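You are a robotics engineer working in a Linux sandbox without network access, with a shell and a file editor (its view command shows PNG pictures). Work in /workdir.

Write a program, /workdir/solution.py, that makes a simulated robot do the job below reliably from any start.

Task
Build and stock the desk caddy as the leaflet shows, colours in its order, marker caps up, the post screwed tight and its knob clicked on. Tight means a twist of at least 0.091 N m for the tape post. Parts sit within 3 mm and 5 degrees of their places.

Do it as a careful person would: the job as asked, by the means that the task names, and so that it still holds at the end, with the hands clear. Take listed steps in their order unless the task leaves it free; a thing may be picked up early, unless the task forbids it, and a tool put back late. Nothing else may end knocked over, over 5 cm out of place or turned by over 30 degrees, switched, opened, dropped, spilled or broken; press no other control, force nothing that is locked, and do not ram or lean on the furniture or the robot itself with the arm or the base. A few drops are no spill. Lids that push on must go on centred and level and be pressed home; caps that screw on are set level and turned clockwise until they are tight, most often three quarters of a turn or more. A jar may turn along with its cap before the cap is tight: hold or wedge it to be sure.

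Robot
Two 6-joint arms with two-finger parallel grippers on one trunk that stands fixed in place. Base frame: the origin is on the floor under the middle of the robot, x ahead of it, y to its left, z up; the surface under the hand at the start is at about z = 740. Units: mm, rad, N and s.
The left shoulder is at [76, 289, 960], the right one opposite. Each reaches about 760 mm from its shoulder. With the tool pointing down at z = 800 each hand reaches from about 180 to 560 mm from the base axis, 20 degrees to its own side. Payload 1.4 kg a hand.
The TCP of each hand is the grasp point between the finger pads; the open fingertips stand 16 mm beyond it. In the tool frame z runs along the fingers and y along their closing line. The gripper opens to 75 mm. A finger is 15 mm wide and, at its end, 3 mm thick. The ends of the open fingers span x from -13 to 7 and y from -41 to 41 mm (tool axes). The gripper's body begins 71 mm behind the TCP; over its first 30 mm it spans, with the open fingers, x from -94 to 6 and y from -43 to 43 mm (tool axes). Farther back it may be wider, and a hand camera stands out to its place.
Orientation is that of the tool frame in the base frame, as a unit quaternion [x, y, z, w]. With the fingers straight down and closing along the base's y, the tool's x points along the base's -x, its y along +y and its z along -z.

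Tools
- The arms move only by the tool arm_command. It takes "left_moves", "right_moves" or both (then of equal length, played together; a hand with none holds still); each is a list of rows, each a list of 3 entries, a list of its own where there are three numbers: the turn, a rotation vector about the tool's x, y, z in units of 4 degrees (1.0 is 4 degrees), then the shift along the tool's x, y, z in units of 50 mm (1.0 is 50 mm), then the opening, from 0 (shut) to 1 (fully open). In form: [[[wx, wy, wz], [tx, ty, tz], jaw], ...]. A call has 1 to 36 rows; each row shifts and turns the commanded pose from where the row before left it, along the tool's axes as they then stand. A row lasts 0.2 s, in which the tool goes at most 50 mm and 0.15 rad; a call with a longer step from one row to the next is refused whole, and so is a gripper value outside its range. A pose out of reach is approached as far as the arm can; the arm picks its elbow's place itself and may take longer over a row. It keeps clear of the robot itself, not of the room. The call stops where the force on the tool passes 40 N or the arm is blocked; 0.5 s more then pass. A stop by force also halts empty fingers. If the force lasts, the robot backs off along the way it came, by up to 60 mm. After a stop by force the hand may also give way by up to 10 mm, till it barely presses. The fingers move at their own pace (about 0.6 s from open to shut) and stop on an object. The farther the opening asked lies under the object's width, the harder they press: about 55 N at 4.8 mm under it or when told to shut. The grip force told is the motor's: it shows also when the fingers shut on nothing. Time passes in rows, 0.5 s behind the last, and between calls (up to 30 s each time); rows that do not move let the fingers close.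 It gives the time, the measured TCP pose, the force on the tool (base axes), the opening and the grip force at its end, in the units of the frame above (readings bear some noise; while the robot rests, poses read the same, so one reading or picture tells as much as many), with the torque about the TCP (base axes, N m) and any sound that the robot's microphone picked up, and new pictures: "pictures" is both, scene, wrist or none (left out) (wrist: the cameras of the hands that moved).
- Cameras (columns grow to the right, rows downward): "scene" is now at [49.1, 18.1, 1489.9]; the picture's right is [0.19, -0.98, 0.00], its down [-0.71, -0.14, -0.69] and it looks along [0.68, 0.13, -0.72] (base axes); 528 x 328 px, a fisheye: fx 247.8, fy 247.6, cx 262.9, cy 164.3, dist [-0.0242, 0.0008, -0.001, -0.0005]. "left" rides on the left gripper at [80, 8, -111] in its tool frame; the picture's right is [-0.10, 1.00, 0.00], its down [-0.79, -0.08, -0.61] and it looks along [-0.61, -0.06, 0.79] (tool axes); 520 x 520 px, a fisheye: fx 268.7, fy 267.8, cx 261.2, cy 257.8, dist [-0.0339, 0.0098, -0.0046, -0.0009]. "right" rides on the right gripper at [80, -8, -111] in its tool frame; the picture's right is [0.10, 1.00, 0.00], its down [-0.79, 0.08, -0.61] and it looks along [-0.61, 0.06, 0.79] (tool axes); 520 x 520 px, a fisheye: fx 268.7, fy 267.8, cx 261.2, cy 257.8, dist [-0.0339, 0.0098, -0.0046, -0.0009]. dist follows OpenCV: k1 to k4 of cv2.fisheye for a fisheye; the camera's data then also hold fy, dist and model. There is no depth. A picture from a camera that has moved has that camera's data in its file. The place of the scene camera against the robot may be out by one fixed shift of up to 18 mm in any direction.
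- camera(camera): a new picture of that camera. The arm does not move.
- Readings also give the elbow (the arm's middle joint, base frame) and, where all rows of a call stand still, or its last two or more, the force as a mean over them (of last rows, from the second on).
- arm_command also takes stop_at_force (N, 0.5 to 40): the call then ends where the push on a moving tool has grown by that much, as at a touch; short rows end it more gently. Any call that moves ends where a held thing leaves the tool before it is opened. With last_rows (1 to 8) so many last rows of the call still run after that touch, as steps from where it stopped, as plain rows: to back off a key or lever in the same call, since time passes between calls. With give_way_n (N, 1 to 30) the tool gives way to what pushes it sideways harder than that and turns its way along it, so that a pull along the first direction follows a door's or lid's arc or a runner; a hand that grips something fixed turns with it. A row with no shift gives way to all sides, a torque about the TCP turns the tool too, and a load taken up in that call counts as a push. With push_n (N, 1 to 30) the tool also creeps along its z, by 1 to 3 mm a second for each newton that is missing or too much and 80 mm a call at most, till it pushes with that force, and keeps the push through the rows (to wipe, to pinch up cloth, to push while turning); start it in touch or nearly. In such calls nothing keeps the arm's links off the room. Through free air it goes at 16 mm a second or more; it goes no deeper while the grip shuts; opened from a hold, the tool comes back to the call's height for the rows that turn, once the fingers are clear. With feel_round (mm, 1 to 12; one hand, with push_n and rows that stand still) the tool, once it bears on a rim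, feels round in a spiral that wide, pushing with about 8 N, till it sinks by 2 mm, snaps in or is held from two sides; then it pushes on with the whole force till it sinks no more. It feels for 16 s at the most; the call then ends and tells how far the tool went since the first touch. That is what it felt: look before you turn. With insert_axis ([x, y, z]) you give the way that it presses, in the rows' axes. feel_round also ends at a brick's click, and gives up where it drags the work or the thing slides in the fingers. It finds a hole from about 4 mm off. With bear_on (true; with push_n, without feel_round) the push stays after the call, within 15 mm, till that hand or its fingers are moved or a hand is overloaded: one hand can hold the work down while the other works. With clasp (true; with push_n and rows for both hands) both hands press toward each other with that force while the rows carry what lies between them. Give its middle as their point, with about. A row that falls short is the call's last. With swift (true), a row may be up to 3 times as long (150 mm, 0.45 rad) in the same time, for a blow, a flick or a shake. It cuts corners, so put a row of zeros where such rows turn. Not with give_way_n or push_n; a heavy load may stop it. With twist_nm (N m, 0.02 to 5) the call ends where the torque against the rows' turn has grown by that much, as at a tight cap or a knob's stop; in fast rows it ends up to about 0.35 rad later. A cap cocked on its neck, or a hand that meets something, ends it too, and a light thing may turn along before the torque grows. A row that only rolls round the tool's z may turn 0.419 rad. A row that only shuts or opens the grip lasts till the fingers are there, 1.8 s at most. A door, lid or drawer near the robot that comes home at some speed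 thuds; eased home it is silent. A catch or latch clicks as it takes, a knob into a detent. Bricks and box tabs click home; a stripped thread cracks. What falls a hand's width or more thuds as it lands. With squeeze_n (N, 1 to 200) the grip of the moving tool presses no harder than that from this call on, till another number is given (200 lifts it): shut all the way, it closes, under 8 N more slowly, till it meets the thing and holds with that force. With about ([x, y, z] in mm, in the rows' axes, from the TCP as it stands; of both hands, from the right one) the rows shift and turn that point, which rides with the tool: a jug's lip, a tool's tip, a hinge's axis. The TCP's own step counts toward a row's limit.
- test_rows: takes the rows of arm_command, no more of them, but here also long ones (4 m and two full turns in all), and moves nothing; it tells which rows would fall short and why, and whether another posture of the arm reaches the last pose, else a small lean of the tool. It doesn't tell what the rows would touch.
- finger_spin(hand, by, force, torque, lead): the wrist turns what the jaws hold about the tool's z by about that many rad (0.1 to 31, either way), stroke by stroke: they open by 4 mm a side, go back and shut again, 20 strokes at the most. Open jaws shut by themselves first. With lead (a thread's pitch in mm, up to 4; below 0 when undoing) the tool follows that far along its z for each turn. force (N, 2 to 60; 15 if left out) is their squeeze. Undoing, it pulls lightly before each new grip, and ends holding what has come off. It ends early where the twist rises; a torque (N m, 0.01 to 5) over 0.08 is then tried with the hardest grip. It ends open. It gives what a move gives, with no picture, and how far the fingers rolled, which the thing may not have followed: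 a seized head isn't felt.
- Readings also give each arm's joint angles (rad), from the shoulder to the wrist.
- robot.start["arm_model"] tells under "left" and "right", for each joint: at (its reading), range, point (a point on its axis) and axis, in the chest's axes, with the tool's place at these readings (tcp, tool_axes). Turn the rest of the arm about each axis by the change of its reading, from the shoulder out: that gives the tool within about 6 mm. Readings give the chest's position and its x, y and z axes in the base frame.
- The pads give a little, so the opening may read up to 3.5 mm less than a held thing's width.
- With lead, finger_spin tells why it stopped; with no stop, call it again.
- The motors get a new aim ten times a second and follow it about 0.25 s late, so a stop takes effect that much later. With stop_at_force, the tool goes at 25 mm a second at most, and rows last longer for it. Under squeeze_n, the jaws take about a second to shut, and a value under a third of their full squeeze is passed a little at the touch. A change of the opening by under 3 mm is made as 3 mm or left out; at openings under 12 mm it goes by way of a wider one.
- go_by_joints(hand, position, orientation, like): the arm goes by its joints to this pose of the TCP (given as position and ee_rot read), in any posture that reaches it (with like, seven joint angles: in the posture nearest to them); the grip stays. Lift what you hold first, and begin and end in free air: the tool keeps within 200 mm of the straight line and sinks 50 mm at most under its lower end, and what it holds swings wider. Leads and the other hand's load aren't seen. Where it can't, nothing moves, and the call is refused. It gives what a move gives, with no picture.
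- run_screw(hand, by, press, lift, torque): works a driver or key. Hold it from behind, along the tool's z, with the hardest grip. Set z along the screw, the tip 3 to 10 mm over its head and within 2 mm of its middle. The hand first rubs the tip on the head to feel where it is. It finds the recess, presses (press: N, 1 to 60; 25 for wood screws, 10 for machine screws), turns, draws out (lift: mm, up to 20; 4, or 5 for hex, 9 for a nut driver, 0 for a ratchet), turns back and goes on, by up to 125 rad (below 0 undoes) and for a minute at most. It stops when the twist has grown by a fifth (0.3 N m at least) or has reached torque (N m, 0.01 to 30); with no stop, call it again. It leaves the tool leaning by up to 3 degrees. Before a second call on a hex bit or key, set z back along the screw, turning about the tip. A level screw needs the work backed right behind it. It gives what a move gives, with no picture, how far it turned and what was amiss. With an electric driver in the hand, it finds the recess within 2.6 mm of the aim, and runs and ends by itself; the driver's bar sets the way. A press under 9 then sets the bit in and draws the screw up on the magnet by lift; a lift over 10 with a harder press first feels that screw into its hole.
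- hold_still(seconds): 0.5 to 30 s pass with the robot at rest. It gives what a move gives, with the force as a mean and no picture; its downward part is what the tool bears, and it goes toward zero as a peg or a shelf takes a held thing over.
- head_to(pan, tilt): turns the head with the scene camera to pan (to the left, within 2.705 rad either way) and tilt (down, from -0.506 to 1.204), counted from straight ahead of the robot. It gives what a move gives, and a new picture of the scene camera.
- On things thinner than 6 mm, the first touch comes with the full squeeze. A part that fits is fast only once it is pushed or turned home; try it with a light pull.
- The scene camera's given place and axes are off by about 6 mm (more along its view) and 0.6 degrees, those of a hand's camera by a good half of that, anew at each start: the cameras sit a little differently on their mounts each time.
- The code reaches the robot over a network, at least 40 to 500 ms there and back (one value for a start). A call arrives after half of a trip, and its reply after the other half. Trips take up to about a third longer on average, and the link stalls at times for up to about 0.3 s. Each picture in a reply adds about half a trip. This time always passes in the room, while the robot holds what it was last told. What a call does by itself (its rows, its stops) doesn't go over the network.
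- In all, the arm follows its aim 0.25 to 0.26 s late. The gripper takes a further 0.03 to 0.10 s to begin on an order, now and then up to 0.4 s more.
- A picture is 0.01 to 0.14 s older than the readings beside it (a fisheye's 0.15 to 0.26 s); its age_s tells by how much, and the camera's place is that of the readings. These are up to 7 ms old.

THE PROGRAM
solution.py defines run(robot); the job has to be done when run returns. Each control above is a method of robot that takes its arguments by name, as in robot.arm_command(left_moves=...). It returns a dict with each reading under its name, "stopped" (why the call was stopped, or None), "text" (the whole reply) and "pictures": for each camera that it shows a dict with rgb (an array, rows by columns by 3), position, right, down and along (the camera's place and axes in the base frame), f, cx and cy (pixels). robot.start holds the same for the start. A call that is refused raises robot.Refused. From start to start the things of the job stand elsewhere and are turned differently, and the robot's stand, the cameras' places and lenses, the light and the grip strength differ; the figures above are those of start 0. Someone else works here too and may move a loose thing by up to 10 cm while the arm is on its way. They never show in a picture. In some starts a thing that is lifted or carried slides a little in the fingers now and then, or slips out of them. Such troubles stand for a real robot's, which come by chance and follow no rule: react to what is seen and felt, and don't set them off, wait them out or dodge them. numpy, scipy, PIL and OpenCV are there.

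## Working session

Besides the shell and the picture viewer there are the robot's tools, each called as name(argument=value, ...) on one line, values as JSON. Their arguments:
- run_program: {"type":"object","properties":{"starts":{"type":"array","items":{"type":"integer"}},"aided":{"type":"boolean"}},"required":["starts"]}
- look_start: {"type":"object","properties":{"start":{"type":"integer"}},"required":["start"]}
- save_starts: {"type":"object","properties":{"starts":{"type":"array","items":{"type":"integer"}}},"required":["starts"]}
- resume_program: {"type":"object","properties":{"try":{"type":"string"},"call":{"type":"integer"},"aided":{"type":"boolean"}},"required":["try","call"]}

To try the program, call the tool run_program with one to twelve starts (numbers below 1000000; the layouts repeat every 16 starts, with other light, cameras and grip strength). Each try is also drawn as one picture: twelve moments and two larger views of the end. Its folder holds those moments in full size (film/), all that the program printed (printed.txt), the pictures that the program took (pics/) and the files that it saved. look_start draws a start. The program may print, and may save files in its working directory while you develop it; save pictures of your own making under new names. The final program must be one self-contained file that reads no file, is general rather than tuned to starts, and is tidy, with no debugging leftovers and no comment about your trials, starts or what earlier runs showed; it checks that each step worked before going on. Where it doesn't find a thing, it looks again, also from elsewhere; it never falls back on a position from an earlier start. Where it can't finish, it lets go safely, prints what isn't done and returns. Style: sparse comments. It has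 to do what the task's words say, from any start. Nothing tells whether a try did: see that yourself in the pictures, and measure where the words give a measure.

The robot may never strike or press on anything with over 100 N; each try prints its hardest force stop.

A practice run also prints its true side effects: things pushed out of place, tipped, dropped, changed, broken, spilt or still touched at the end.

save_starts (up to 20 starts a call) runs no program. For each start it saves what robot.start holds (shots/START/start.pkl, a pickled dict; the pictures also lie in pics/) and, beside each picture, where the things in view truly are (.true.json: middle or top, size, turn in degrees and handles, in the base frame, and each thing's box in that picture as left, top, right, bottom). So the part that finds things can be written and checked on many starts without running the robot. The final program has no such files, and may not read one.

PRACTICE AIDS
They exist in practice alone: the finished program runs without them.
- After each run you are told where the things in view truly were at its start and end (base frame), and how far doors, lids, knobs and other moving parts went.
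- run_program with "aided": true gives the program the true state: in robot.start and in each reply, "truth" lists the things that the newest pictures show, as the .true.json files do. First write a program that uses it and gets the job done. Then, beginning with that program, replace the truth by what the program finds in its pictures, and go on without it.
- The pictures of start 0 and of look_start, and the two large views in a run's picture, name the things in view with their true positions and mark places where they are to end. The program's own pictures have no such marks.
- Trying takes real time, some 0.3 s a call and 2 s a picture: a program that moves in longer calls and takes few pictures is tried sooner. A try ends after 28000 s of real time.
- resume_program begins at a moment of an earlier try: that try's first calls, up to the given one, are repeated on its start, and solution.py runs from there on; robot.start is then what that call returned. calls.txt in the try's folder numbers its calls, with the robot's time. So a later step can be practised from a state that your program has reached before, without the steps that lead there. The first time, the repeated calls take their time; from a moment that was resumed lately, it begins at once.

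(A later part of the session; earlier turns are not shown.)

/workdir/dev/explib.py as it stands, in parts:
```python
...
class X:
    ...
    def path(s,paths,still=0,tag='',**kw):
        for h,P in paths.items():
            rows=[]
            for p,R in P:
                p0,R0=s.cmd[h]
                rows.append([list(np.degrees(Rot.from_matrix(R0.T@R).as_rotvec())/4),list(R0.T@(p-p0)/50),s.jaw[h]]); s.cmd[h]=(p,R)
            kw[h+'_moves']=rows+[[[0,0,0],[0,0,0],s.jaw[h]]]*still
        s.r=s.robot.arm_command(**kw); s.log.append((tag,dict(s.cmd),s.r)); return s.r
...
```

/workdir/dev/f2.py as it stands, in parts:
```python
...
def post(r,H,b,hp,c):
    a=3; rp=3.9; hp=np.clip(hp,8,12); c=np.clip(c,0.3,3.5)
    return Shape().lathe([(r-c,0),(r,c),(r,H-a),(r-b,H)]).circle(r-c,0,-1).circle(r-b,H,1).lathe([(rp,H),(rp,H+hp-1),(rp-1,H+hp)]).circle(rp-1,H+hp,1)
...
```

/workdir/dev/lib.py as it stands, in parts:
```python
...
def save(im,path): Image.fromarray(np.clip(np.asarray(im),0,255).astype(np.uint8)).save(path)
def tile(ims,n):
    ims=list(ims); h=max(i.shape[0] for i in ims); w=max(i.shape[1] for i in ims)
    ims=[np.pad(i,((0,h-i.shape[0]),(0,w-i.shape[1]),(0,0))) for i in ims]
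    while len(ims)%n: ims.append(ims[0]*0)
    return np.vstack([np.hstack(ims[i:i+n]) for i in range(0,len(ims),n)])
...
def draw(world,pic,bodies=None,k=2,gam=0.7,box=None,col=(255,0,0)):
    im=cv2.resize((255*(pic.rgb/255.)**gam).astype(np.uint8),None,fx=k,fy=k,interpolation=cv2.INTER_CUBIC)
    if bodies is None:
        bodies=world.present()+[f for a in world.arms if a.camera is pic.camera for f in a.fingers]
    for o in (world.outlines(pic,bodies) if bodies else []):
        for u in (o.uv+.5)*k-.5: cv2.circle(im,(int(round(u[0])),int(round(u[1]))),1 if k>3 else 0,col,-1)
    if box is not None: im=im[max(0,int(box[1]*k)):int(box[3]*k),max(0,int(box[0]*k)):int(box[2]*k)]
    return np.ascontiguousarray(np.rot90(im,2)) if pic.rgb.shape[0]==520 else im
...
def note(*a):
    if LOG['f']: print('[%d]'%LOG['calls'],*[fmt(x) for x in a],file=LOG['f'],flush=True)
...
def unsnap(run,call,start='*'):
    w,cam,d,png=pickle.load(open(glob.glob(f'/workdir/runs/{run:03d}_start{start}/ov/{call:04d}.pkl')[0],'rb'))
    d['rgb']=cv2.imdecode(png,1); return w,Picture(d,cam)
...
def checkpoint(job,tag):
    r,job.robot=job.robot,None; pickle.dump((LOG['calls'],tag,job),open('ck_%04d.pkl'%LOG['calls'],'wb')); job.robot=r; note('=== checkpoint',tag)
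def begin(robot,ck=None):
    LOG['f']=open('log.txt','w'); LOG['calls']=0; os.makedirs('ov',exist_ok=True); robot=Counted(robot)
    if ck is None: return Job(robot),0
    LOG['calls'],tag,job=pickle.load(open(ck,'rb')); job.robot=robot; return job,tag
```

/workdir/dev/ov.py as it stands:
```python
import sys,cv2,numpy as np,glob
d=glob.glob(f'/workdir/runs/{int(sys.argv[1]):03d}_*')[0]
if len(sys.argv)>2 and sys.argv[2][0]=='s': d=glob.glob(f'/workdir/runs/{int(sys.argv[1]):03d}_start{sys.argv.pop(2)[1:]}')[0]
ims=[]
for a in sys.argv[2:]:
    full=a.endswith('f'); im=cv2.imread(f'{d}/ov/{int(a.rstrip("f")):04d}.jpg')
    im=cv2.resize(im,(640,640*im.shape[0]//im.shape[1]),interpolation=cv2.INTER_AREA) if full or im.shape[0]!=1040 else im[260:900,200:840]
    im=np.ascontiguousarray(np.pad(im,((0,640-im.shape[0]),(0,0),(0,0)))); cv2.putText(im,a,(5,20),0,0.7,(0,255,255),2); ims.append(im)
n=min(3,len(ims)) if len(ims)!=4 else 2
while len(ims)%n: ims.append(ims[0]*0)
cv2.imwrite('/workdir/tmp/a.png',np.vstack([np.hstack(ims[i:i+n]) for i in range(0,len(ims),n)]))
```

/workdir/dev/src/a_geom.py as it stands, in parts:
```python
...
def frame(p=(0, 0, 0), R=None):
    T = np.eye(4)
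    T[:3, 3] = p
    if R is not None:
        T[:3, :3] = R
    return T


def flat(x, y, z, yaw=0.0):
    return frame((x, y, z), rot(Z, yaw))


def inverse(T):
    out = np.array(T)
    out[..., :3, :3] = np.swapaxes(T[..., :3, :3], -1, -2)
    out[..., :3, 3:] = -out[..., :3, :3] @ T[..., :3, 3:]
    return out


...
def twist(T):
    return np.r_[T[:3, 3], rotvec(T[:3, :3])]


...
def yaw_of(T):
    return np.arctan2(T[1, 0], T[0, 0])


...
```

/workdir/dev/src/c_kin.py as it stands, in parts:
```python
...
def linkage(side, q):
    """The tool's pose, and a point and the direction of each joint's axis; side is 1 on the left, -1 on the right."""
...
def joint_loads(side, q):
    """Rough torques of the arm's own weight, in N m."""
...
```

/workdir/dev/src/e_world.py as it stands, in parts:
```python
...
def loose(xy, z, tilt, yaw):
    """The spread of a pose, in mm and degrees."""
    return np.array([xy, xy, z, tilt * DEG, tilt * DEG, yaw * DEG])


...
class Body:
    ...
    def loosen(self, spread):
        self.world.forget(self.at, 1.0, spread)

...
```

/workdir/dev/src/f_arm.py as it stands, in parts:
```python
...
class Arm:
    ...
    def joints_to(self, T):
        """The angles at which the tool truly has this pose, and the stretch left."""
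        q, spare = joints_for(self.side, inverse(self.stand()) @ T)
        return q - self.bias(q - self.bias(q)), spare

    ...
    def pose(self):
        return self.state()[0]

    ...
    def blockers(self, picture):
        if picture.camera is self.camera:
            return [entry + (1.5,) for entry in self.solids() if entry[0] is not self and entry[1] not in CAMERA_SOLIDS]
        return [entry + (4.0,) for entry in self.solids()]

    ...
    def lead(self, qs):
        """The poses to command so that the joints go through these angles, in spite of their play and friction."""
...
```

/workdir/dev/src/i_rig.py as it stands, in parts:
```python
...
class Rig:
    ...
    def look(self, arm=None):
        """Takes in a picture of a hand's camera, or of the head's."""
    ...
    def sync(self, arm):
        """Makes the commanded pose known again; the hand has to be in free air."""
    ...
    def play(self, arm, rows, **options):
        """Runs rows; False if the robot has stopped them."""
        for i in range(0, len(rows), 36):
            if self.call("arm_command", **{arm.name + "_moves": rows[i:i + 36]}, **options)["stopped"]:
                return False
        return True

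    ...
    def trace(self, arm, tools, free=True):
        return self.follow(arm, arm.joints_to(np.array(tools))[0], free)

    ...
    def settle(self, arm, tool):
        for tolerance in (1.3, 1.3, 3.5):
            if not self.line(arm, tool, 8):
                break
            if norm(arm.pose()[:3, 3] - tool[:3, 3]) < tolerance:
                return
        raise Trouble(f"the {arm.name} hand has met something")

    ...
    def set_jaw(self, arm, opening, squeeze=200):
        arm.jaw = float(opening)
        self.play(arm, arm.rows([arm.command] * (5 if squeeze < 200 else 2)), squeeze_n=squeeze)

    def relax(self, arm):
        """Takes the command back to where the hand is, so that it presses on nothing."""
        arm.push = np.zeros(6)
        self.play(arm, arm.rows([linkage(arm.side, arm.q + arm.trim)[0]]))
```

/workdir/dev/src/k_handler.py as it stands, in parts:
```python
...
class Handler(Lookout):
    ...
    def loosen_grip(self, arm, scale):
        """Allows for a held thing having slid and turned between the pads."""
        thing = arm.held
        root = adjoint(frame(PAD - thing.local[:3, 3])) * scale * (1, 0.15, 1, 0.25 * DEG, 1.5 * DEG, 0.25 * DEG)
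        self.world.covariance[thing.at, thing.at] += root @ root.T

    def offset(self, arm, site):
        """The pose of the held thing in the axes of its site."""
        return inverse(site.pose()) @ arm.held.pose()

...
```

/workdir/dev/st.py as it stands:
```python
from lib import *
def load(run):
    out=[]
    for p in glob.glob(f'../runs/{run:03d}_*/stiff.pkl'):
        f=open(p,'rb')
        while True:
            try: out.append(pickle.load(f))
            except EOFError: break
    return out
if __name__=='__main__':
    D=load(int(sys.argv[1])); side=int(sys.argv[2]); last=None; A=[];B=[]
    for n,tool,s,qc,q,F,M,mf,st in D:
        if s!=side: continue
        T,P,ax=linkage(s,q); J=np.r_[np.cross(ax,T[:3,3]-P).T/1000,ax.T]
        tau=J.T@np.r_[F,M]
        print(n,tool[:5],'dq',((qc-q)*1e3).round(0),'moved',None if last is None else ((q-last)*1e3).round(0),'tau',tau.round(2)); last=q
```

run_program(starts=[14,2], aided=true)

```text
start 14: the program crashed; ended at 201 s after 66 calls; force stops 0; side effects: none; picture: runs/024_start14/film.png
truly, at the start (base frame, mm): caddy base middle [464.0, 97.0, 753.0], turned -101.0 degrees; long caddy wall middle [298.0, 74.0, 772.0], turned -85.0 degrees; long caddy wall middle [340.0, 77.0, 772.0], turned -85.0 degrees; caddy cross wall middle [519.0, 412.0, 777.0], turned -38.0 degrees; caddy cross wall middle [496.0, 382.0, 777.0], turned -38.0 degrees; caddy cross wall middle [473.0, 353.0, 777.0], turned -38.0 degrees; caddy cross wall middle [449.0, 323.0, 777.0], turned -38.0 degrees; marker plate middle [329.0, 405.0, 748.0], turned -171.0 degrees; red felt marker middle [496.0, -200.0, 805.0], turned -101.0 degrees; blue felt marker middle [513.0, -110.0, 805.0], turned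 -101.0 degrees; green felt marker middle [504.0, -155.0, 805.0], turned -101.0 degrees; yellow memo block middle [339.0, 230.0, 779.0], turned 161.0 degrees; pink memo block middle [255.0, 282.0, 779.0], turned 170.0 degrees; purple tape roll middle [345.0, -190.0, 747.0], turned 10.0 degrees; orange tape roll middle [413.0, -197.0, 747.0], turned -175.0 degrees; black tape roll middle [397.0, -118.0, 747.0], turned 152.0 degrees
truly, at the end (base frame, mm): caddy base middle [480.0, 103.0, 753.0], turned -96.0 degrees; long caddy wall middle [298.0, 74.0, 772.0], turned -85.0 degrees; long caddy wall middle [340.0, 77.0, 772.0], turned -85.0 degrees; caddy cross wall middle [519.0, 412.0, 777.0], turned -38.0 degrees; caddy cross wall middle [496.0, 382.0, 777.0], turned -38.0 degrees; caddy cross wall middle [473.0, 353.0, 777.0], turned -38.0 degrees; caddy cross wall middle [449.0, 323.0, 777.0], turned -38.0 degrees; marker plate middle [329.0, 405.0, 748.0], turned -171.0 degrees; red felt marker middle [496.0, -200.0, 805.0], turned -101.0 degrees; blue felt marker middle [513.0, -110.0, 805.0], turned -101.0 degrees; green felt marker middle [504.0, -155.0, 805.0], turned -101.0 degrees; yellow memo block middle [339.0, 230.0, 779.0], turned 161.0 degrees; pink memo block middle [255.0, 282.0, 779.0], turned 170.0 degrees; purple tape roll middle [345.0, -190.0, 747.0], turned 10.0 degrees; orange tape roll middle [413.0, -197.0, 747.0], turned -175.0 degrees; black tape roll middle [397.0, -118.0, 747.0], turned 152.0 degrees
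Traceback (most recent call last):
  File "solution.py", line 17, in run
    r=job.call('finger_spin',hand=arm.name,by=12,lead=1.0,torque=0.15); note(r['text'])
  File "/workdir/dev/src/i_rig.py", line 39, in call
    raise Trouble(f"the {thing} has slipped out of the hand")
lib.Trouble: the post has slipped out of the hand

start 2: the program crashed; ended at 60 s after 23 calls; force stops 0; side effects: none; picture: runs/024_start2/film.png
truly, at the start (base frame, mm): caddy base middle [425.0, -135.0, 753.0], turned -87.0 degrees; long caddy wall middle [258.0, -142.0, 772.0], turned -106.0 degrees; long caddy wall middle [299.0, -154.0, 772.0], turned -106.0 degrees; caddy cross wall middle [443.0, 231.0, 777.0], turned -2.0 degrees; caddy cross wall middle [441.0, 193.0, 777.0], turned -2.0 degrees; caddy cross wall middle [439.0, 155.0, 777.0], turned -2.0 degrees; caddy cross wall middle [438.0, 117.0, 777.0], turned -2.0 degrees; marker plate middle [264.0, 151.0, 748.0], turned 106.0 degrees; red felt marker middle [438.0, -428.0, 805.0], turned -93.0 degrees; blue felt marker middle [443.0, -336.0, 805.0], turned -93.0 degrees; green felt marker middle [440.0, -382.0, 805.0], turned -93.0 degrees; yellow memo block middle [268.0, 318.0, 779.0], turned 156.0 degrees; pink memo block middle [536.0, 304.0, 779.0], turned 8.0 degrees; purple tape roll middle [210.0, -386.0, 747.0], turned -43.0 degrees; orange tape roll middle [281.0, -314.0, 747.0], turned 179.0 degrees; black tape roll middle [300.0, -515.0, 747.0], turned -139.0 degrees
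truly, at the end (base frame, mm): caddy base middle [425.0, -135.0, 753.0], turned -87.0 degrees; long caddy wall middle [258.0, -142.0, 772.0], turned -106.0 degrees; long caddy wall middle [299.0, -154.0, 772.0], turned -106.0 degrees; caddy cross wall middle [443.0, 231.0, 777.0], turned -2.0 degrees; caddy cross wall middle [441.0, 193.0, 777.0], turned -2.0 degrees; caddy cross wall middle [439.0, 155.0, 777.0], turned -2.0 degrees; caddy cross wall middle [438.0, 117.0, 777.0], turned -2.0 degrees; marker plate middle [264.0, 151.0, 748.0], turned 106.0 degrees; red felt marker middle [438.0, -428.0, 805.0], turned -93.0 degrees; blue felt marker middle [443.0, -336.0, 805.0], turned -93.0 degrees; green felt marker middle [440.0, -382.0, 805.0], turned -93.0 degrees; yellow memo block middle [268.0, 318.0, 779.0], turned 156.0 degrees; pink memo block middle [536.0, 304.0, 779.0], turned 8.0 degrees; purple tape roll middle [210.0, -386.0, 747.0], turned -43.0 degrees; orange tape roll middle [281.0, -314.0, 747.0], turned 179.0 degrees; black tape roll middle [300.0, -515.0, 747.0], turned -139.0 degrees
Traceback (most recent call last):
  File "solution.py", line 8, in run
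    arm,site=job.fetch(job.things('post'),S[7].site,SCREWING)
             ~~~~~~~~~^^^^^^^^^^^^^^^^^^^^^^^^^^^^^^^^^^^^^^^
  File "/workdir/dev/src/k_handler.py", line 73, in fetch
    _, arm, thing, grasp, stopover = plan = self.plan(things, site, grasps)
                                            ~~~~~~~~~^^^^^^^^^^^^^^^^^^^^^^
  File "/workdir/dev/src/k_handler.py", line 59, in plan
    raise Trouble(f"no hand can bring the {things[0]}")
lib.Trouble: no hand can bring the post
```

```bash
cd /workdir; cat runs/024_*/log.txt | cut -c1-900
```

```text
[23] === checkpoint 0
[23] plan post right 2.67 lean 60.00 (-6.1 0.0 55.5) (270.0 -120.0 740.0)
[25]   sight post <e0.70 c0.05 s0.98 n113>
[27]   sight post <e0.65 c0.03 s0.98 n114>
[29]   at grasp (-0.6 -0.0 -1.0 0.1 -0.0 -0.0)
[30]   width 25.80 grip 52.50
[32]   held <e0.61 c0.10 s0.78 n91> width 25.80 (2.5 0.1 1.6 -0.0 2.7 0.1)
[34]   approach <e0.70 c0.00 s0.77 n89> (5.9 2.7 15.8 -0.2 1.0 -0.2) grip (-3.0 0.5 5.8 -0.0 3.4 0.2)
[36]   approach <e0.63 c0.00 s0.76 n87> (-2.1 1.6 -3.1 0.1 1.3 0.0) grip (-2.5 0.5 5.5 0.1 4.0 0.2)
[37]   ready (-1.6 -1.4 -2.4 -0.4 0.5 -0.2)
[38]   down (1.4 -0.7 -0.6 -0.0 -0.7 -0.1) force (-1.1 0.7 3.3)
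[42]   sight post <e0.61 c0.00 s1.00 n114>
[42]   released (-0.3 -1.0 -0.0 0.0 -0.0 0.0)
[42] plan post left 1.88 lean 0.00 (0.0 0.0 59.0) None
[45]   sight post <e0.75 c0.14 s0.94 n159>
[47]   sight post <e0.72 c0.10 s0.95 n157>
[49]   at grasp (-0.7 -0.1 0.0 0.1 0.0 -0.3)
[50]   width 25.50 grip 53.00
[52]   held <e0.83 c0.10 s0.70 n115> width 25.50 (0.9 -0.0 -0.6 0.1 -1.1 -0.0)
[52] === checkpoint held
[54]   sight base <e0.99 c0.68 s0.47 n317>
[54]   approach <e0.82 c0.36 s0.72 n119> (0.9 -2.6 16.7 -0.9 0.2 0.1) grip (0.5 0.1 -0.0 0.3 -0.7 -0.0)
[56]   sight base <e1.00 c0.59 s0.45 n304>
[56]   approach <e0.77 c0.37 s0.72 n118> (0.6 0.6 -0.1 -0.0 -0.2 0.2) grip (0.5 0.1 -0.0 0.4 -0.9 -0.0)
[57]   ready (-0.4 2.2 -2.3 0.6 0.1 0.0)
[58]   z 14 (0.3 1.4 10.9 0.3 -0.1 -0.0) force (0.3 -0.6 0.7)
[59]   z 11 (0.4 1.4 6.9 0.1 -0.1 -0.1) force (-0.8 0.6 -0.9)
[60]   z 8 (0.1 -0.3 8.6 -0.0 -0.0 0.0) force (-1.4 0.5 1.3)
[61]   z 5 (0.0 0.4 4.4 0.1 -0.0 0.1) force (1.0 -0.6 0.9)
[62]   z 2 (0.6 1.0 3.0 0.2 -0.1 0.1) force (-4.9 3.7 0.6)
[63]   z -1 (0.1 0.7 2.9 0.1 -0.0 -0.0) force (-0.9 0.6 2.3)
[64]   z -4 (0.5 0.7 2.6 0.2 -0.1 -0.0) force (-3.1 2.8 3.1)
[65]   seen (-0.2 0.4 2.7 0.1 -0.1 -0.1) force (-3.7 2.0 3.1)
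[65] [{'name': 'caddy base', 'centre': [465.0, 98.0, 753.0], 'size': [282.0, 96.0, 26.0], 'yaw': -102.0, 'tilt': 0, 'foot_top_z': [740.0, 766.0]}]
[65] === checkpoint on
[66] ODD {'fingers rolled': 3.508, 'strokes': 3}
[66] STOPPED the grip shut on nothing
[23] === checkpoint 0
```

```bash
cd /workdir/dev; python ov.py 24 s14 47 52 56 65; ls ../runs/024_start14/film; tail -3 ../runs/024_start14/calls.txt; python st.py 24 1 | grep -E '^(5[6-9]|6[0-9]) '
```

```text
00_0s.png
01_9s.png
02_29s.png
03_45s.png
04_58s.png
05_98s.png
06_114s.png
07_121s.png
08_139s.png
09_156s.png
10_164s.png
11_201s.png
64 168.4 s arm_command
65 169.3 s arm_command
66 200.5 s finger_spin
56 arm_c dq [-1. 18.  0. -0.  2.  1.] moved [ 0. -0.  1. -1.  0.  0.] tau [-0.48 -0.64 -0.44 -0.1   0.08  0.  ]
57 arm_c dq [ 2.  8. -6.  0. -5. -8.] moved [ -1.  11. -11.  11.  -6.  -5.] tau [ 0.46  1.72  2.71  1.91  0.03 -0.37]
58 arm_c dq [ 2.  3.  2. -1.  1. -0.] moved [ -1.   2.  12. -18.   5.  -1.] tau [ 0.11 -0.42 -0.36 -0.16 -0.09  0.04]
59 arm_c dq [  2.   7. -10.  11.  -4.   2.] moved [ -1.  -1.  18. -21.   0.  -1.] tau [ 0.03  0.53  0.5   0.22  0.08 -0.06]
60 arm_c dq [ 1.  8.  6. -5. -3.  1.] moved [ -0.   2. -10.   6.  -1.   4.] tau [ 0.26 -0.45  0.06  0.29 -0.07 -0.08]
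61 arm_c dq [-0.  6.  6. -4. -0. -1.] moved [ 1.  6.  6. -9. -1.  1.] tau [-0.06 -0.53 -0.53 -0.23 -0.05  0.02]
62 arm_c dq [ -1.  10.   6. -10.  -2.  -4.] moved [ 2. -0.  5. -4.  3.  0.] tau [ 0.09  0.42  1.52  1.29  0.1  -0.23]
63 arm_c dq [  2.  12.  13. -18.  -2.  -1.] moved [-2.  1. -1. -1. -3. -3.] tau [ 0.01 -1.1  -0.44  0.05  0.1  -0.02]
64 arm_c dq [ -0.  15.  19. -28.  -3.   3.] moved [ 1.  1. -1.  1.  3.  1.] tau [-0.1  -1.08  0.23  0.73  0.07 -0.18]
65 arm_c dq [ -0.  15.  19. -28.  -3.   2.] moved [ 0.  0. -0.  0.  0.  0.] tau [ 0.4  -1.09  0.23  0.72 -0.1  -0.19]
66 finge dq [-161.  -33.  -57.   59.   11. 3782.] moved [  161.    48.    77.   -88.   -14. -3779.] tau [ 0.15  0.33  0.65  0.49 -0.07  0.1 ]
```

View /workdir/tmp/a.png

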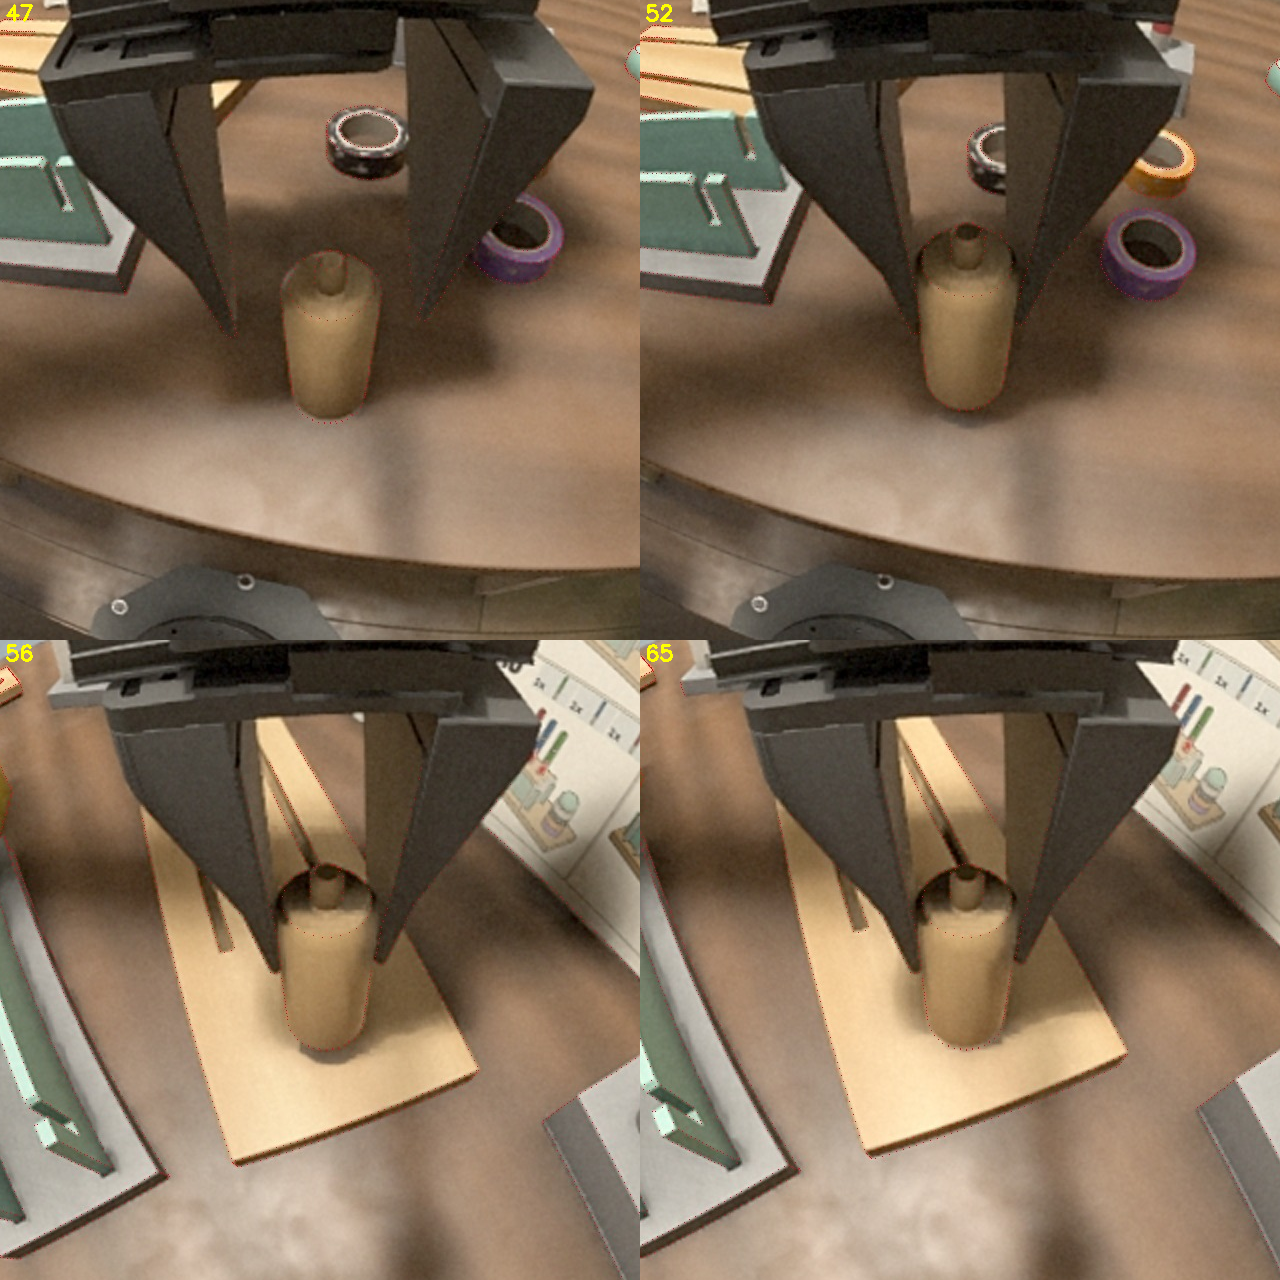

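View /workdir/runs/024_start14/film.png

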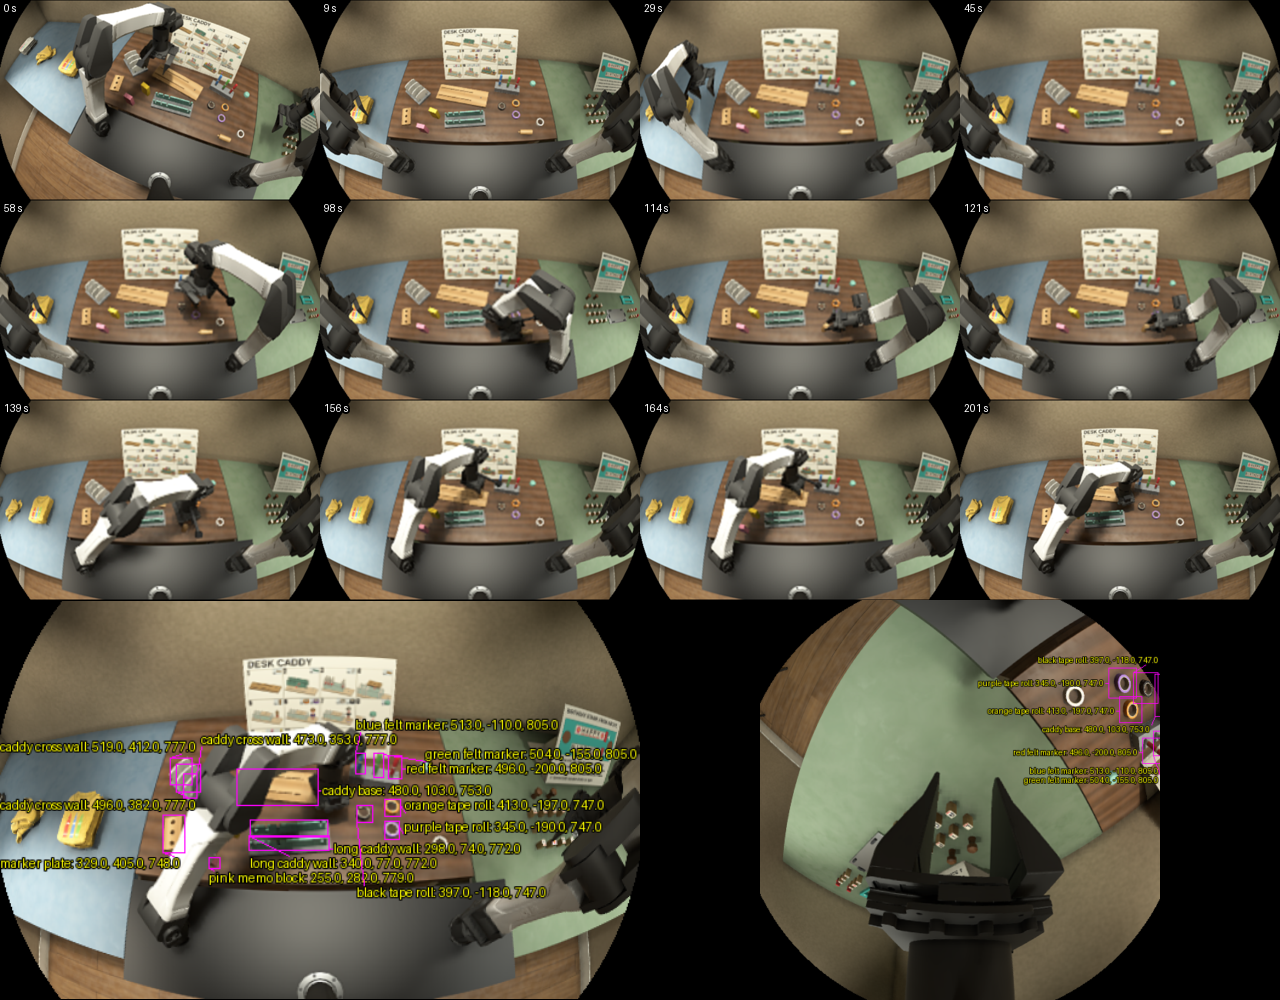

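```bash
cd /workdir; cat > solution.py <<'E'
import sys; sys.path.insert(0,'/workdir/dev')
from lib import *
def run(robot):
    job,first=begin(robot,'/workdir/runs/024_start14/ck_0065.pkl')
    arm=job.arms[0]; post=arm.held; site=job.site; base=job.base; grasp=arm.grasp
    def state(tag):
        r=job.robot.last
        note(tag,'post',twist(inverse(site.pose())@post.pose())/loose(1,1,1,1),post.match,'base',base.pose()[:2,3],np.degrees(yaw_of(base.pose())),'F',arm.force,'M',np.array(r['left_wrist_torque'])*100,'w',arm.width,'q6',arm.q[5])
    arc=np.linspace(0,-110,23)*DEG
    for k in range(12):
        h=job.offset(arm,site)[2,3]
        tools=site.pose()@np.array([flat(0,0,h-3,a) for a in arc])@inverse(post.local)
        rows=arm.rows(arm.lead(arm.joints_to(tools)[0]))+arm.rows([arm.command])
        done=job.play(arm,rows,twist_nm=0.15)
        if not done or k==0: note(job.robot.last['text'])
        base.loosen(loose(3,0,0,3)); job.loosen_grip(arm,0.7); job.look(arm); state('turned %d'%k)
        h=job.offset(arm,site)[2,3]; now=yaw_of(job.offset(arm,site))
        job.relax(arm); arm.held=None; post.put(base,site.local@frame(h*Z),loose(0.3,0.7,0.5,0.01)); job.set_jaw(arm,38)
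        if not done: job.sync(arm)
        job.trace(arm,site.pose()@np.array([flat(0,0,h,a) for a in np.linspace(now,0,15)])@grasp.tool)
        base.loosen(loose(1,0,0,1)); job.look(arm); state('back')
        checkpoint(job,k)
        job.settle(arm,post.pose()@grasp.tool); job.set_jaw(arm,0,200)
        post.put(arm,inverse(arm.pose())@post.pose(),np.zeros(6)); post.local[1,3]=0; arm.held=post
        if not done and k>3: break
E
```

```text
(no output)
```

resume_program(try="024_start14", call=65)

```text
start 14: the program crashed; ended at 189 s after 10 calls; force stops 0; side effects: caddy post is still touched; picture: runs/025_start14/film.png
truly, at the start (base frame, mm): caddy base middle [464.0, 97.0, 753.0], turned -101.0 degrees; long caddy wall middle [298.0, 74.0, 772.0], turned -85.0 degrees; long caddy wall middle [340.0, 77.0, 772.0], turned -85.0 degrees; caddy cross wall middle [519.0, 412.0, 777.0], turned -38.0 degrees; caddy cross wall middle [496.0, 382.0, 777.0], turned -38.0 degrees; caddy cross wall middle [473.0, 353.0, 777.0], turned -38.0 degrees; caddy cross wall middle [449.0, 323.0, 777.0], turned -38.0 degrees; marker plate middle [329.0, 405.0, 748.0], turned -171.0 degrees; red felt marker middle [496.0, -200.0, 805.0], turned -101.0 degrees; blue felt marker middle [513.0, -110.0, 805.0], turned -101.0 degrees; green felt marker middle [504.0, -155.0, 805.0], turned -101.0 degrees; yellow memo block middle [339.0, 230.0, 779.0], turned 161.0 degrees; pink memo block middle [255.0, 282.0, 779.0], turned 170.0 degrees; purple tape roll middle [345.0, -190.0, 747.0], turned 10.0 degrees; orange tape roll middle [413.0, -197.0, 747.0], turned -175.0 degrees; black tape roll middle [397.0, -118.0, 747.0], turned 152.0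 degrees
truly, at the end (base frame, mm): caddy base middle [457.0, 95.0, 753.0], turned -104.0 degrees; long caddy wall middle [298.0, 74.0, 772.0], turned -85.0 degrees; long caddy wall middle [340.0, 77.0, 772.0], turned -85.0 degrees; caddy cross wall middle [519.0, 412.0, 777.0], turned -38.0 degrees; caddy cross wall middle [496.0, 382.0, 777.0], turned -38.0 degrees; caddy cross wall middle [473.0, 353.0, 777.0], turned -38.0 degrees; caddy cross wall middle [449.0, 323.0, 777.0], turned -38.0 degrees; marker plate middle [329.0, 405.0, 748.0], turned -171.0 degrees; red felt marker middle [496.0, -200.0, 805.0], turned -101.0 degrees; blue felt marker middle [513.0, -110.0, 805.0], turned -101.0 degrees; green felt marker middle [504.0, -155.0, 805.0], turned -101.0 degrees; yellow memo block middle [339.0, 230.0, 779.0], turned 161.0 degrees; pink memo block middle [255.0, 282.0, 779.0], turned 170.0 degrees; purple tape roll middle [345.0, -190.0, 747.0], turned 10.0 degrees; orange tape roll middle [413.0, -197.0, 747.0], turned -175.0 degrees; black tape roll middle [397.0, -118.0, 747.0], turned 152.0 degrees
Traceback (most recent call last):
  File "solution.py", line 23, in run
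    job.settle(arm,post.pose()@grasp.tool); job.set_jaw(arm,0,200)
    ~~~~~~~~~~^^^^^^^^^^^^^^^^^^^^^^^^^^^^
  File "/workdir/dev/src/i_rig.py", line 112, in settle
    raise Trouble(f"the {arm.name} hand has met something")
lib.Trouble: the left hand has met something
```

```bash
cd /workdir; cat runs/025_*/log.txt | cut -c1-900
```

```text
[66] ODD {'stopped in row 20 (left hand)': 'the torque grew by the amount asked; the commanded pose is now the measured one'}
[66] STOPPED stopped in row 20 (left hand): the torque grew by the amount asked; the commanded pose is now the measured one
[66] clock: 174.2
left_position: [456.0, -27.7, 820.0]
left_ee_rot: [0.208, 0.976, -0.026, 0.059]
left_force: [-3.6, 3.2, -1.6]
left_wrist_torque: [-0.07, -0.08, -0.09]
left_gripper_width: 25.5
left_grip_force: 52.9
left_joint angles: [0.672, 1.328, 0.0, 0.321, 1.363, 1.578, 0.251]
left_elbow: [275.9, 128.1, 1023.0]
right_position: [175.2, -509.1, 1012.1]
right_ee_rot: [0.415, 0.909, -0.015, 0.031]
right_force: [0.0, 0.1, 0.2]
right_wrist_torque: [-0.02, -0.03, 0.04]
right_gripper_width: 38.8
right_grip_force: 0.0
right_joint angles: [-1.04, -0.017, 0.0, 1.705, 1.386, 1.56, -0.183]
right_elbow: [67.9, -312.9, 1223.9]
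left joints allow a turn about the tool's z of: [0.698, -1.745]
chest position: [0.1, 0.1, 960.0]
chest axes: [[1.0, 0.0, 0.0001], [0.0, 1.0, 0.0], [-0.0001, 0.0, 1.0]]
head pan, tilt: [0.0, 1.052]
stopped in row 20 (left hand): the torque grew by the amount asked; the commanded pose is now the measured one
[67] turned 0 post (-8.1 -2.2 3.1 -1.9 -0.6 -91.3) <e0.68 c0.01 s0.71 n118> base (485.4 99.4) -99.89 F (-2.7 2.5 -0.8) M (2.0 -2.0 -6.0) w 25.50 q6 0.25
[72] back post (0.0 0.0 3.1 0.0 0.0 -0.0) <e0.19 c0.21 s0.76 n130 NO> base (485.4 99.4) -99.88 F (12.0 -6.4 3.9) M (10.0 16.0 -12.0) w 38.20 q6 1.76
[72] === checkpoint 0
```

```bash
cd /workdir/dev; python ov.py 25 67f 72f;  python st.py 25 1; grep -A3 -n "" ../runs/024_start14/log.txt | head -0; python - <<'E'
from lib import *
w,p=unsnap(24,65,14); b=[t for t in w.things if t.kind=='base'][0]; print(b.pose()[:3,3],np.degrees(yaw_of(b.pose())))
for a in w.arms: print(np.degrees(a.errors[:18]).reshape(3,6),a.errors[18:24], a.camera.local[:3,3])
E
```

```text
66 arm_c dq [  41.   54.  -73.  108.   13. -324.] moved None tau [ 0.    1.36  1.25  1.05  0.04 -0.15]
67 arm_c dq [ 0.  3. -6.  3.  0.  0.] moved [-0. -3.  6. -3. -0. -0.] tau [-0.05  0.91  0.93  0.88  0.07 -0.12]
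68 arm_c dq [ 1. -1. -0.  0.  0.  0.] moved [0. 0. 0. 0. 0. 0.] tau [-0.05  1.15  1.06  0.89  0.05 -0.11]
69 arm_c dq [ -1.  18. -38.  27.  -2.  -3.] moved [  1. -19.  37. -27.   2.   3.] tau [ 0.51  2.92  3.2   3.06 -0.14 -0.23]
70 go_by dq [  0.  25. -47.  37.  -1.  -2.] moved [ -1.  -6.   9. -10.  -1.  -1.] tau [-0.2  -0.38 -0.39 -0.34  0.06  0.02]
71 arm_c dq [  6. -25.  36.  -9.  -5.  12.] moved [ -85. -314.  623. -238.    1. 1504.] tau [-0.65 -2.05 -3.59 -2.86  0.13  0.46]
72 arm_c dq [ 6. -5. 46. 46. -2.  4.] moved [ -0. -20. -10. -55.  -3.   7.] tau [-1.15 -3.46 -4.64 -3.19  0.12  0.5 ]
73 arm_c dq [ 1. 31. 16. 44.  3. -9.] moved [-2. -4. 29. 14. -5.  9.] tau [ 0.06 -1.96 -1.57 -0.66 -0.23  0.11]
74 arm_c dq [  1.  29.  12.  30.   4. -12.] moved [ 0.  3.  5. 15.  1. -8.] tau [ 0.63 -0.89  0.64  1.19 -0.36 -0.16]
75 arm_c dq [  1.  29.   9.  32.   5. -10.] moved [-0.  1. -0. -1. -0. -2.] tau [-0.06 -1.19 -0.55  0.11 -0.11 -0.  ]
[471.47  99.99 739.06] -101.36428254229386
[[-0.27  0.27 -0.5   3.14 -0.42 -2.44]
 [ 0.    0.04  0.04  0.43  1.3  -0.  ]
 [-0.17 -0.05 -0.   -0.02 -0.04 -0.07]] [18.42  1.7  -1.39  0.   -0.01 -0.  ] [  81.      9.88 -110.26]
[[ 0.71  0.91  0.43  2.71  1.53  1.83]
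 [ 0.    0.03 -0.03  0.91  0.87 -0.02]
 [-0.17 -0.02 -0.01 -0.01 -0.03 -0.04]] [21.01 -1.9   1.39  0.01 -0.01  0.  ] [  79.72  -11.45 -106.86]
```

View /workdir/tmp/a.png

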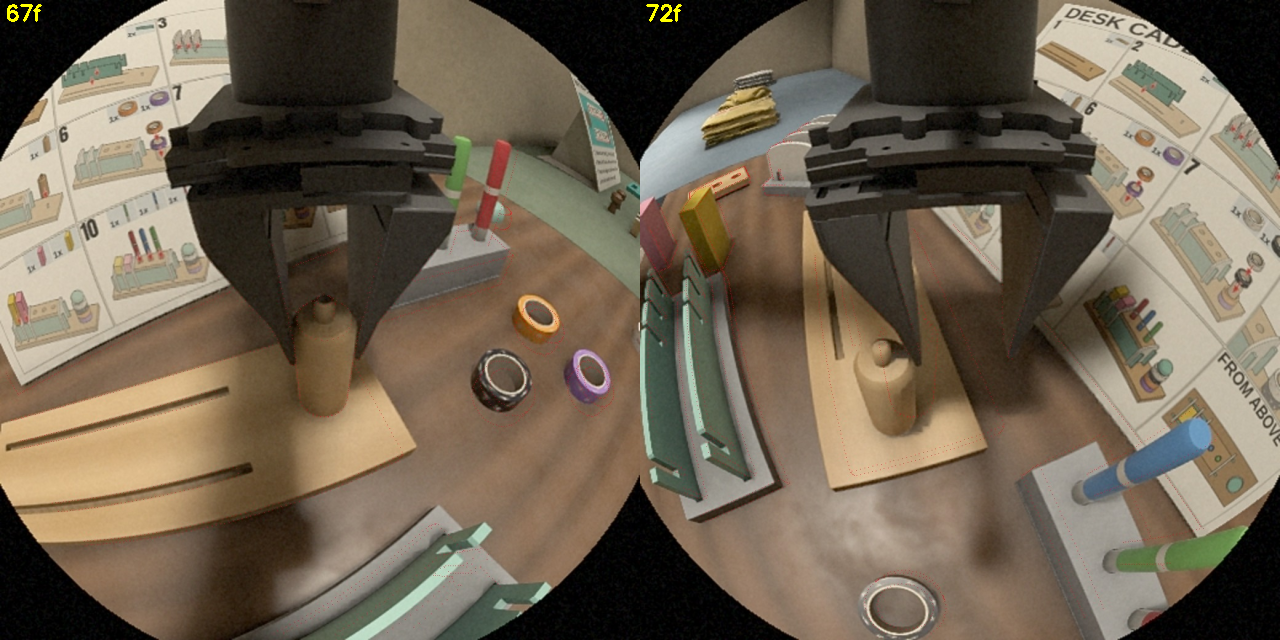

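```bash
cd /workdir/dev; python - <<'E'
from lib import *
w,p=unsnap(25,67); 
p.arms=[e for a in w.arms for e in a.blockers(p)]
a=draw(w,p,k=2,col=(0,255,255))
im=cv2.imread('../runs/025_start14/ov/0067.jpg')[...,::-1]
save(tile([a[300:950,100:1000],im[300:950,100:1000]],1),'../tmp/a.png')
E
```

```text
(no output)
```

View /workdir/tmp/a.png

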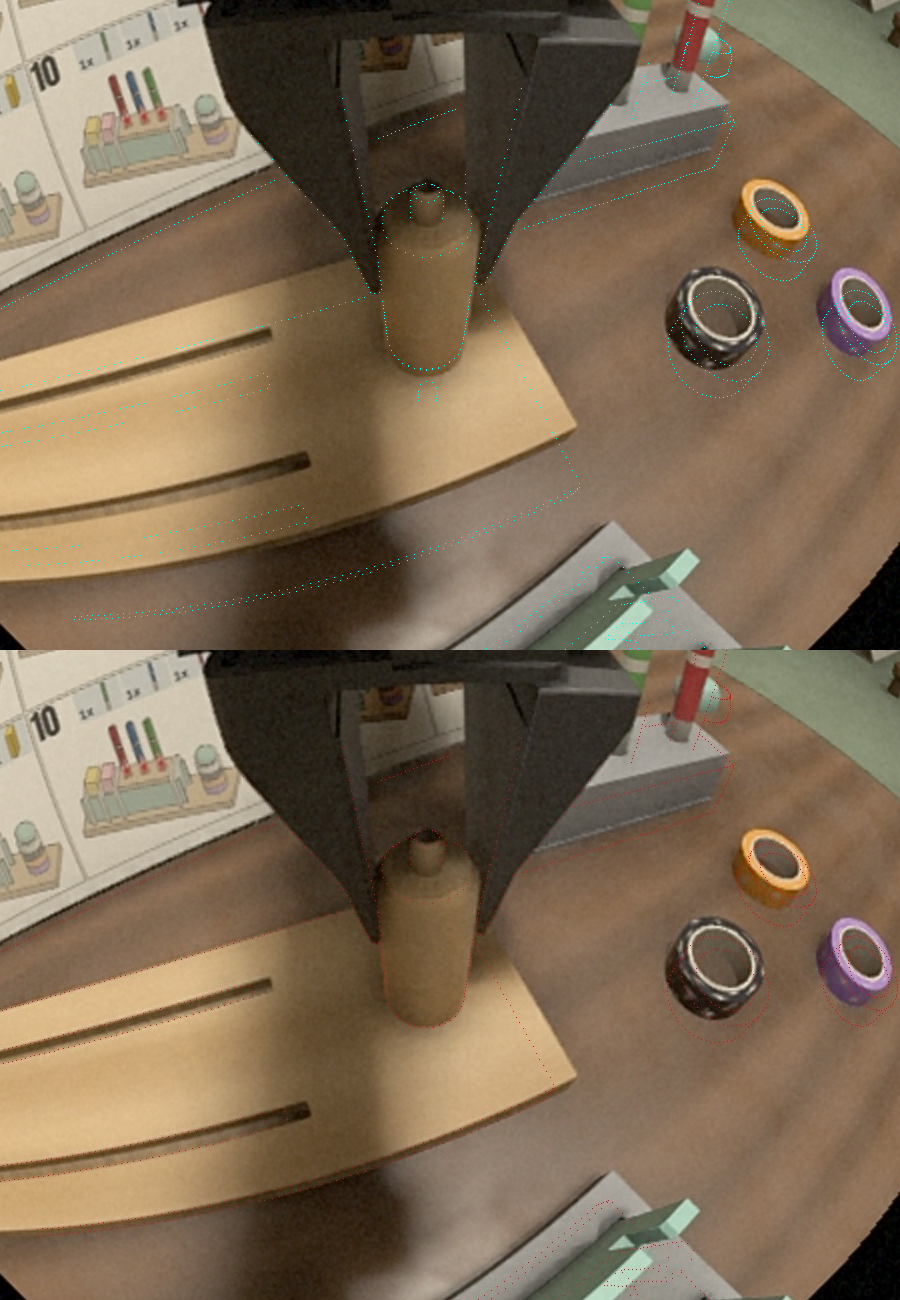

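```bash
cd /workdir/dev; python - <<'E'
from lib import *
from st import load
np.set_printoptions(precision=3,suppress=True)
for n,tool,s,qc,q,F,M,mf,st in load(25):
    if s==1: print(n,qc,q,linkage(1,qc)[0][:3,3],linkage(1,q)[0][:3,3],F)
w,p=unsnap(25,67); a=w.arms[0]; print(a.q,a.pose(),a.lag,a.errors[WANDER],joint_loads(1,a.q))
print(linkage(1,np.array([0.672, 1.328, 0.321, 1.363, 1.578, 0.251]))[0])
w,p=unsnap(24,65,14); a=w.arms[0]; print(a.q,a.pose(),a.lag,joint_loads(1,a.q)); print(np.degrees(np.sqrt(np.diag(w.covariance)[a.at])).reshape(5,6))
E
```

```text
66 [ 0.713  1.383  0.246  1.471  1.59  -0.073] [0.672 1.329 0.319 1.364 1.577 0.252] [437.46  -17.756 812.967] [456.  -27.7 820. ] [-3.6, 3.2, -1.6]
67 [0.672 1.329 0.319 1.364 1.577 0.252] [0.672 1.327 0.325 1.361 1.577 0.251] [456.  -27.7 820. ] [456.  -27.6 820. ] [-2.7, 2.5, -0.8]
68 [0.672 1.326 0.325 1.361 1.577 0.252] [0.672 1.327 0.325 1.361 1.577 0.251] [455.843 -27.831 820.336] [456.  -27.6 820. ] [-2.8, 2.6, -1.3]
69 [0.672 1.326 0.325 1.361 1.577 0.252] [0.673 1.308 0.362 1.334 1.579 0.255] [455.843 -27.831 820.336] [456.8 -28.9 820.1] [-10.5, 7.7, -2.4]
70 [0.672 1.326 0.325 1.361 1.577 0.252] [0.672 1.301 0.372 1.325 1.578 0.254] [455.843 -27.831 820.336] [458.1 -29.5 821. ] [1.4, -0.7, 0.4]
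71 [0.593 0.962 1.03  1.078 1.574 1.769] [0.587 0.987 0.995 1.087 1.579 1.757] [459.513 -20.743 826.328] [465.2 -19.9 823.1] [10.2, -6.3, 0.9]
72 [0.593 0.962 1.03  1.078 1.574 1.769] [0.587 0.967 0.984 1.032 1.576 1.765] [459.513 -20.743 826.328] [480.7 -30.6 838.5] [12.0, -6.4, 3.9]
73 [0.586 0.994 1.03  1.09  1.575 1.764] [0.585 0.963 1.014 1.046 1.571 1.773] [455.547 -13.481 810.524] [472.3 -24.4 831.7] [1.6, -1.4, 3.3]
74 [0.585 0.995 1.031 1.091 1.576 1.753] [0.585 0.966 1.019 1.06  1.572 1.765] [454.907 -12.617 809.786] [467.4 -21.3 827.9] [-5.1, 2.3, 3.2]
75 [0.586 0.996 1.028 1.091 1.576 1.753] [0.585 0.967 1.019 1.06  1.572 1.763] [455.387 -13.058 810.235] [467.5 -21.2 827.6] [-0.2, 0.3, 2.7]
[0.672 1.327 0.325 1.361 1.577 0.251] [[ -0.896   0.44    0.057 466.454]
 [  0.438   0.898  -0.037 -12.842]
 [ -0.068  -0.008  -0.998 815.961]
 [  0.      0.      0.      1.   ]] [ 0.951  0.052  0.924  0.024  0.994 -1.   ] [ 0. -0. -0.  0. -0. -0.] [ 0.    13.202  5.161  0.152  0.006 -0.001]
[[ -0.906   0.41    0.106 456.184]
 [  0.403   0.912  -0.075 -27.604]
 [ -0.127  -0.025  -0.992 820.28 ]
 [  0.      0.      0.      1.   ]]
[0.597 0.921 1.14  1.032 1.557 1.745] [[ -0.444  -0.896  -0.015 450.653]
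 [ -0.896   0.444  -0.006  -3.665]
 [  0.012   0.011  -1.    813.89 ]
 [  0.      0.      0.      1.   ]] [ 0.556  1.     0.116 -0.516  0.942  0.152] [ 0.    11.591  4.99   0.076  0.04  -0.002]
[[  0.287   0.215   0.43    0.289   0.071   0.098]
 [  0.      0.017   0.072   0.201   0.367   0.5  ]
 [  0.018   0.019   0.021   0.025   0.019   0.024]
 [133.038 114.088  76.646   0.069   0.087   0.01 ]
 [  0.05    0.048   0.05    0.1     0.076   0.068]]
```

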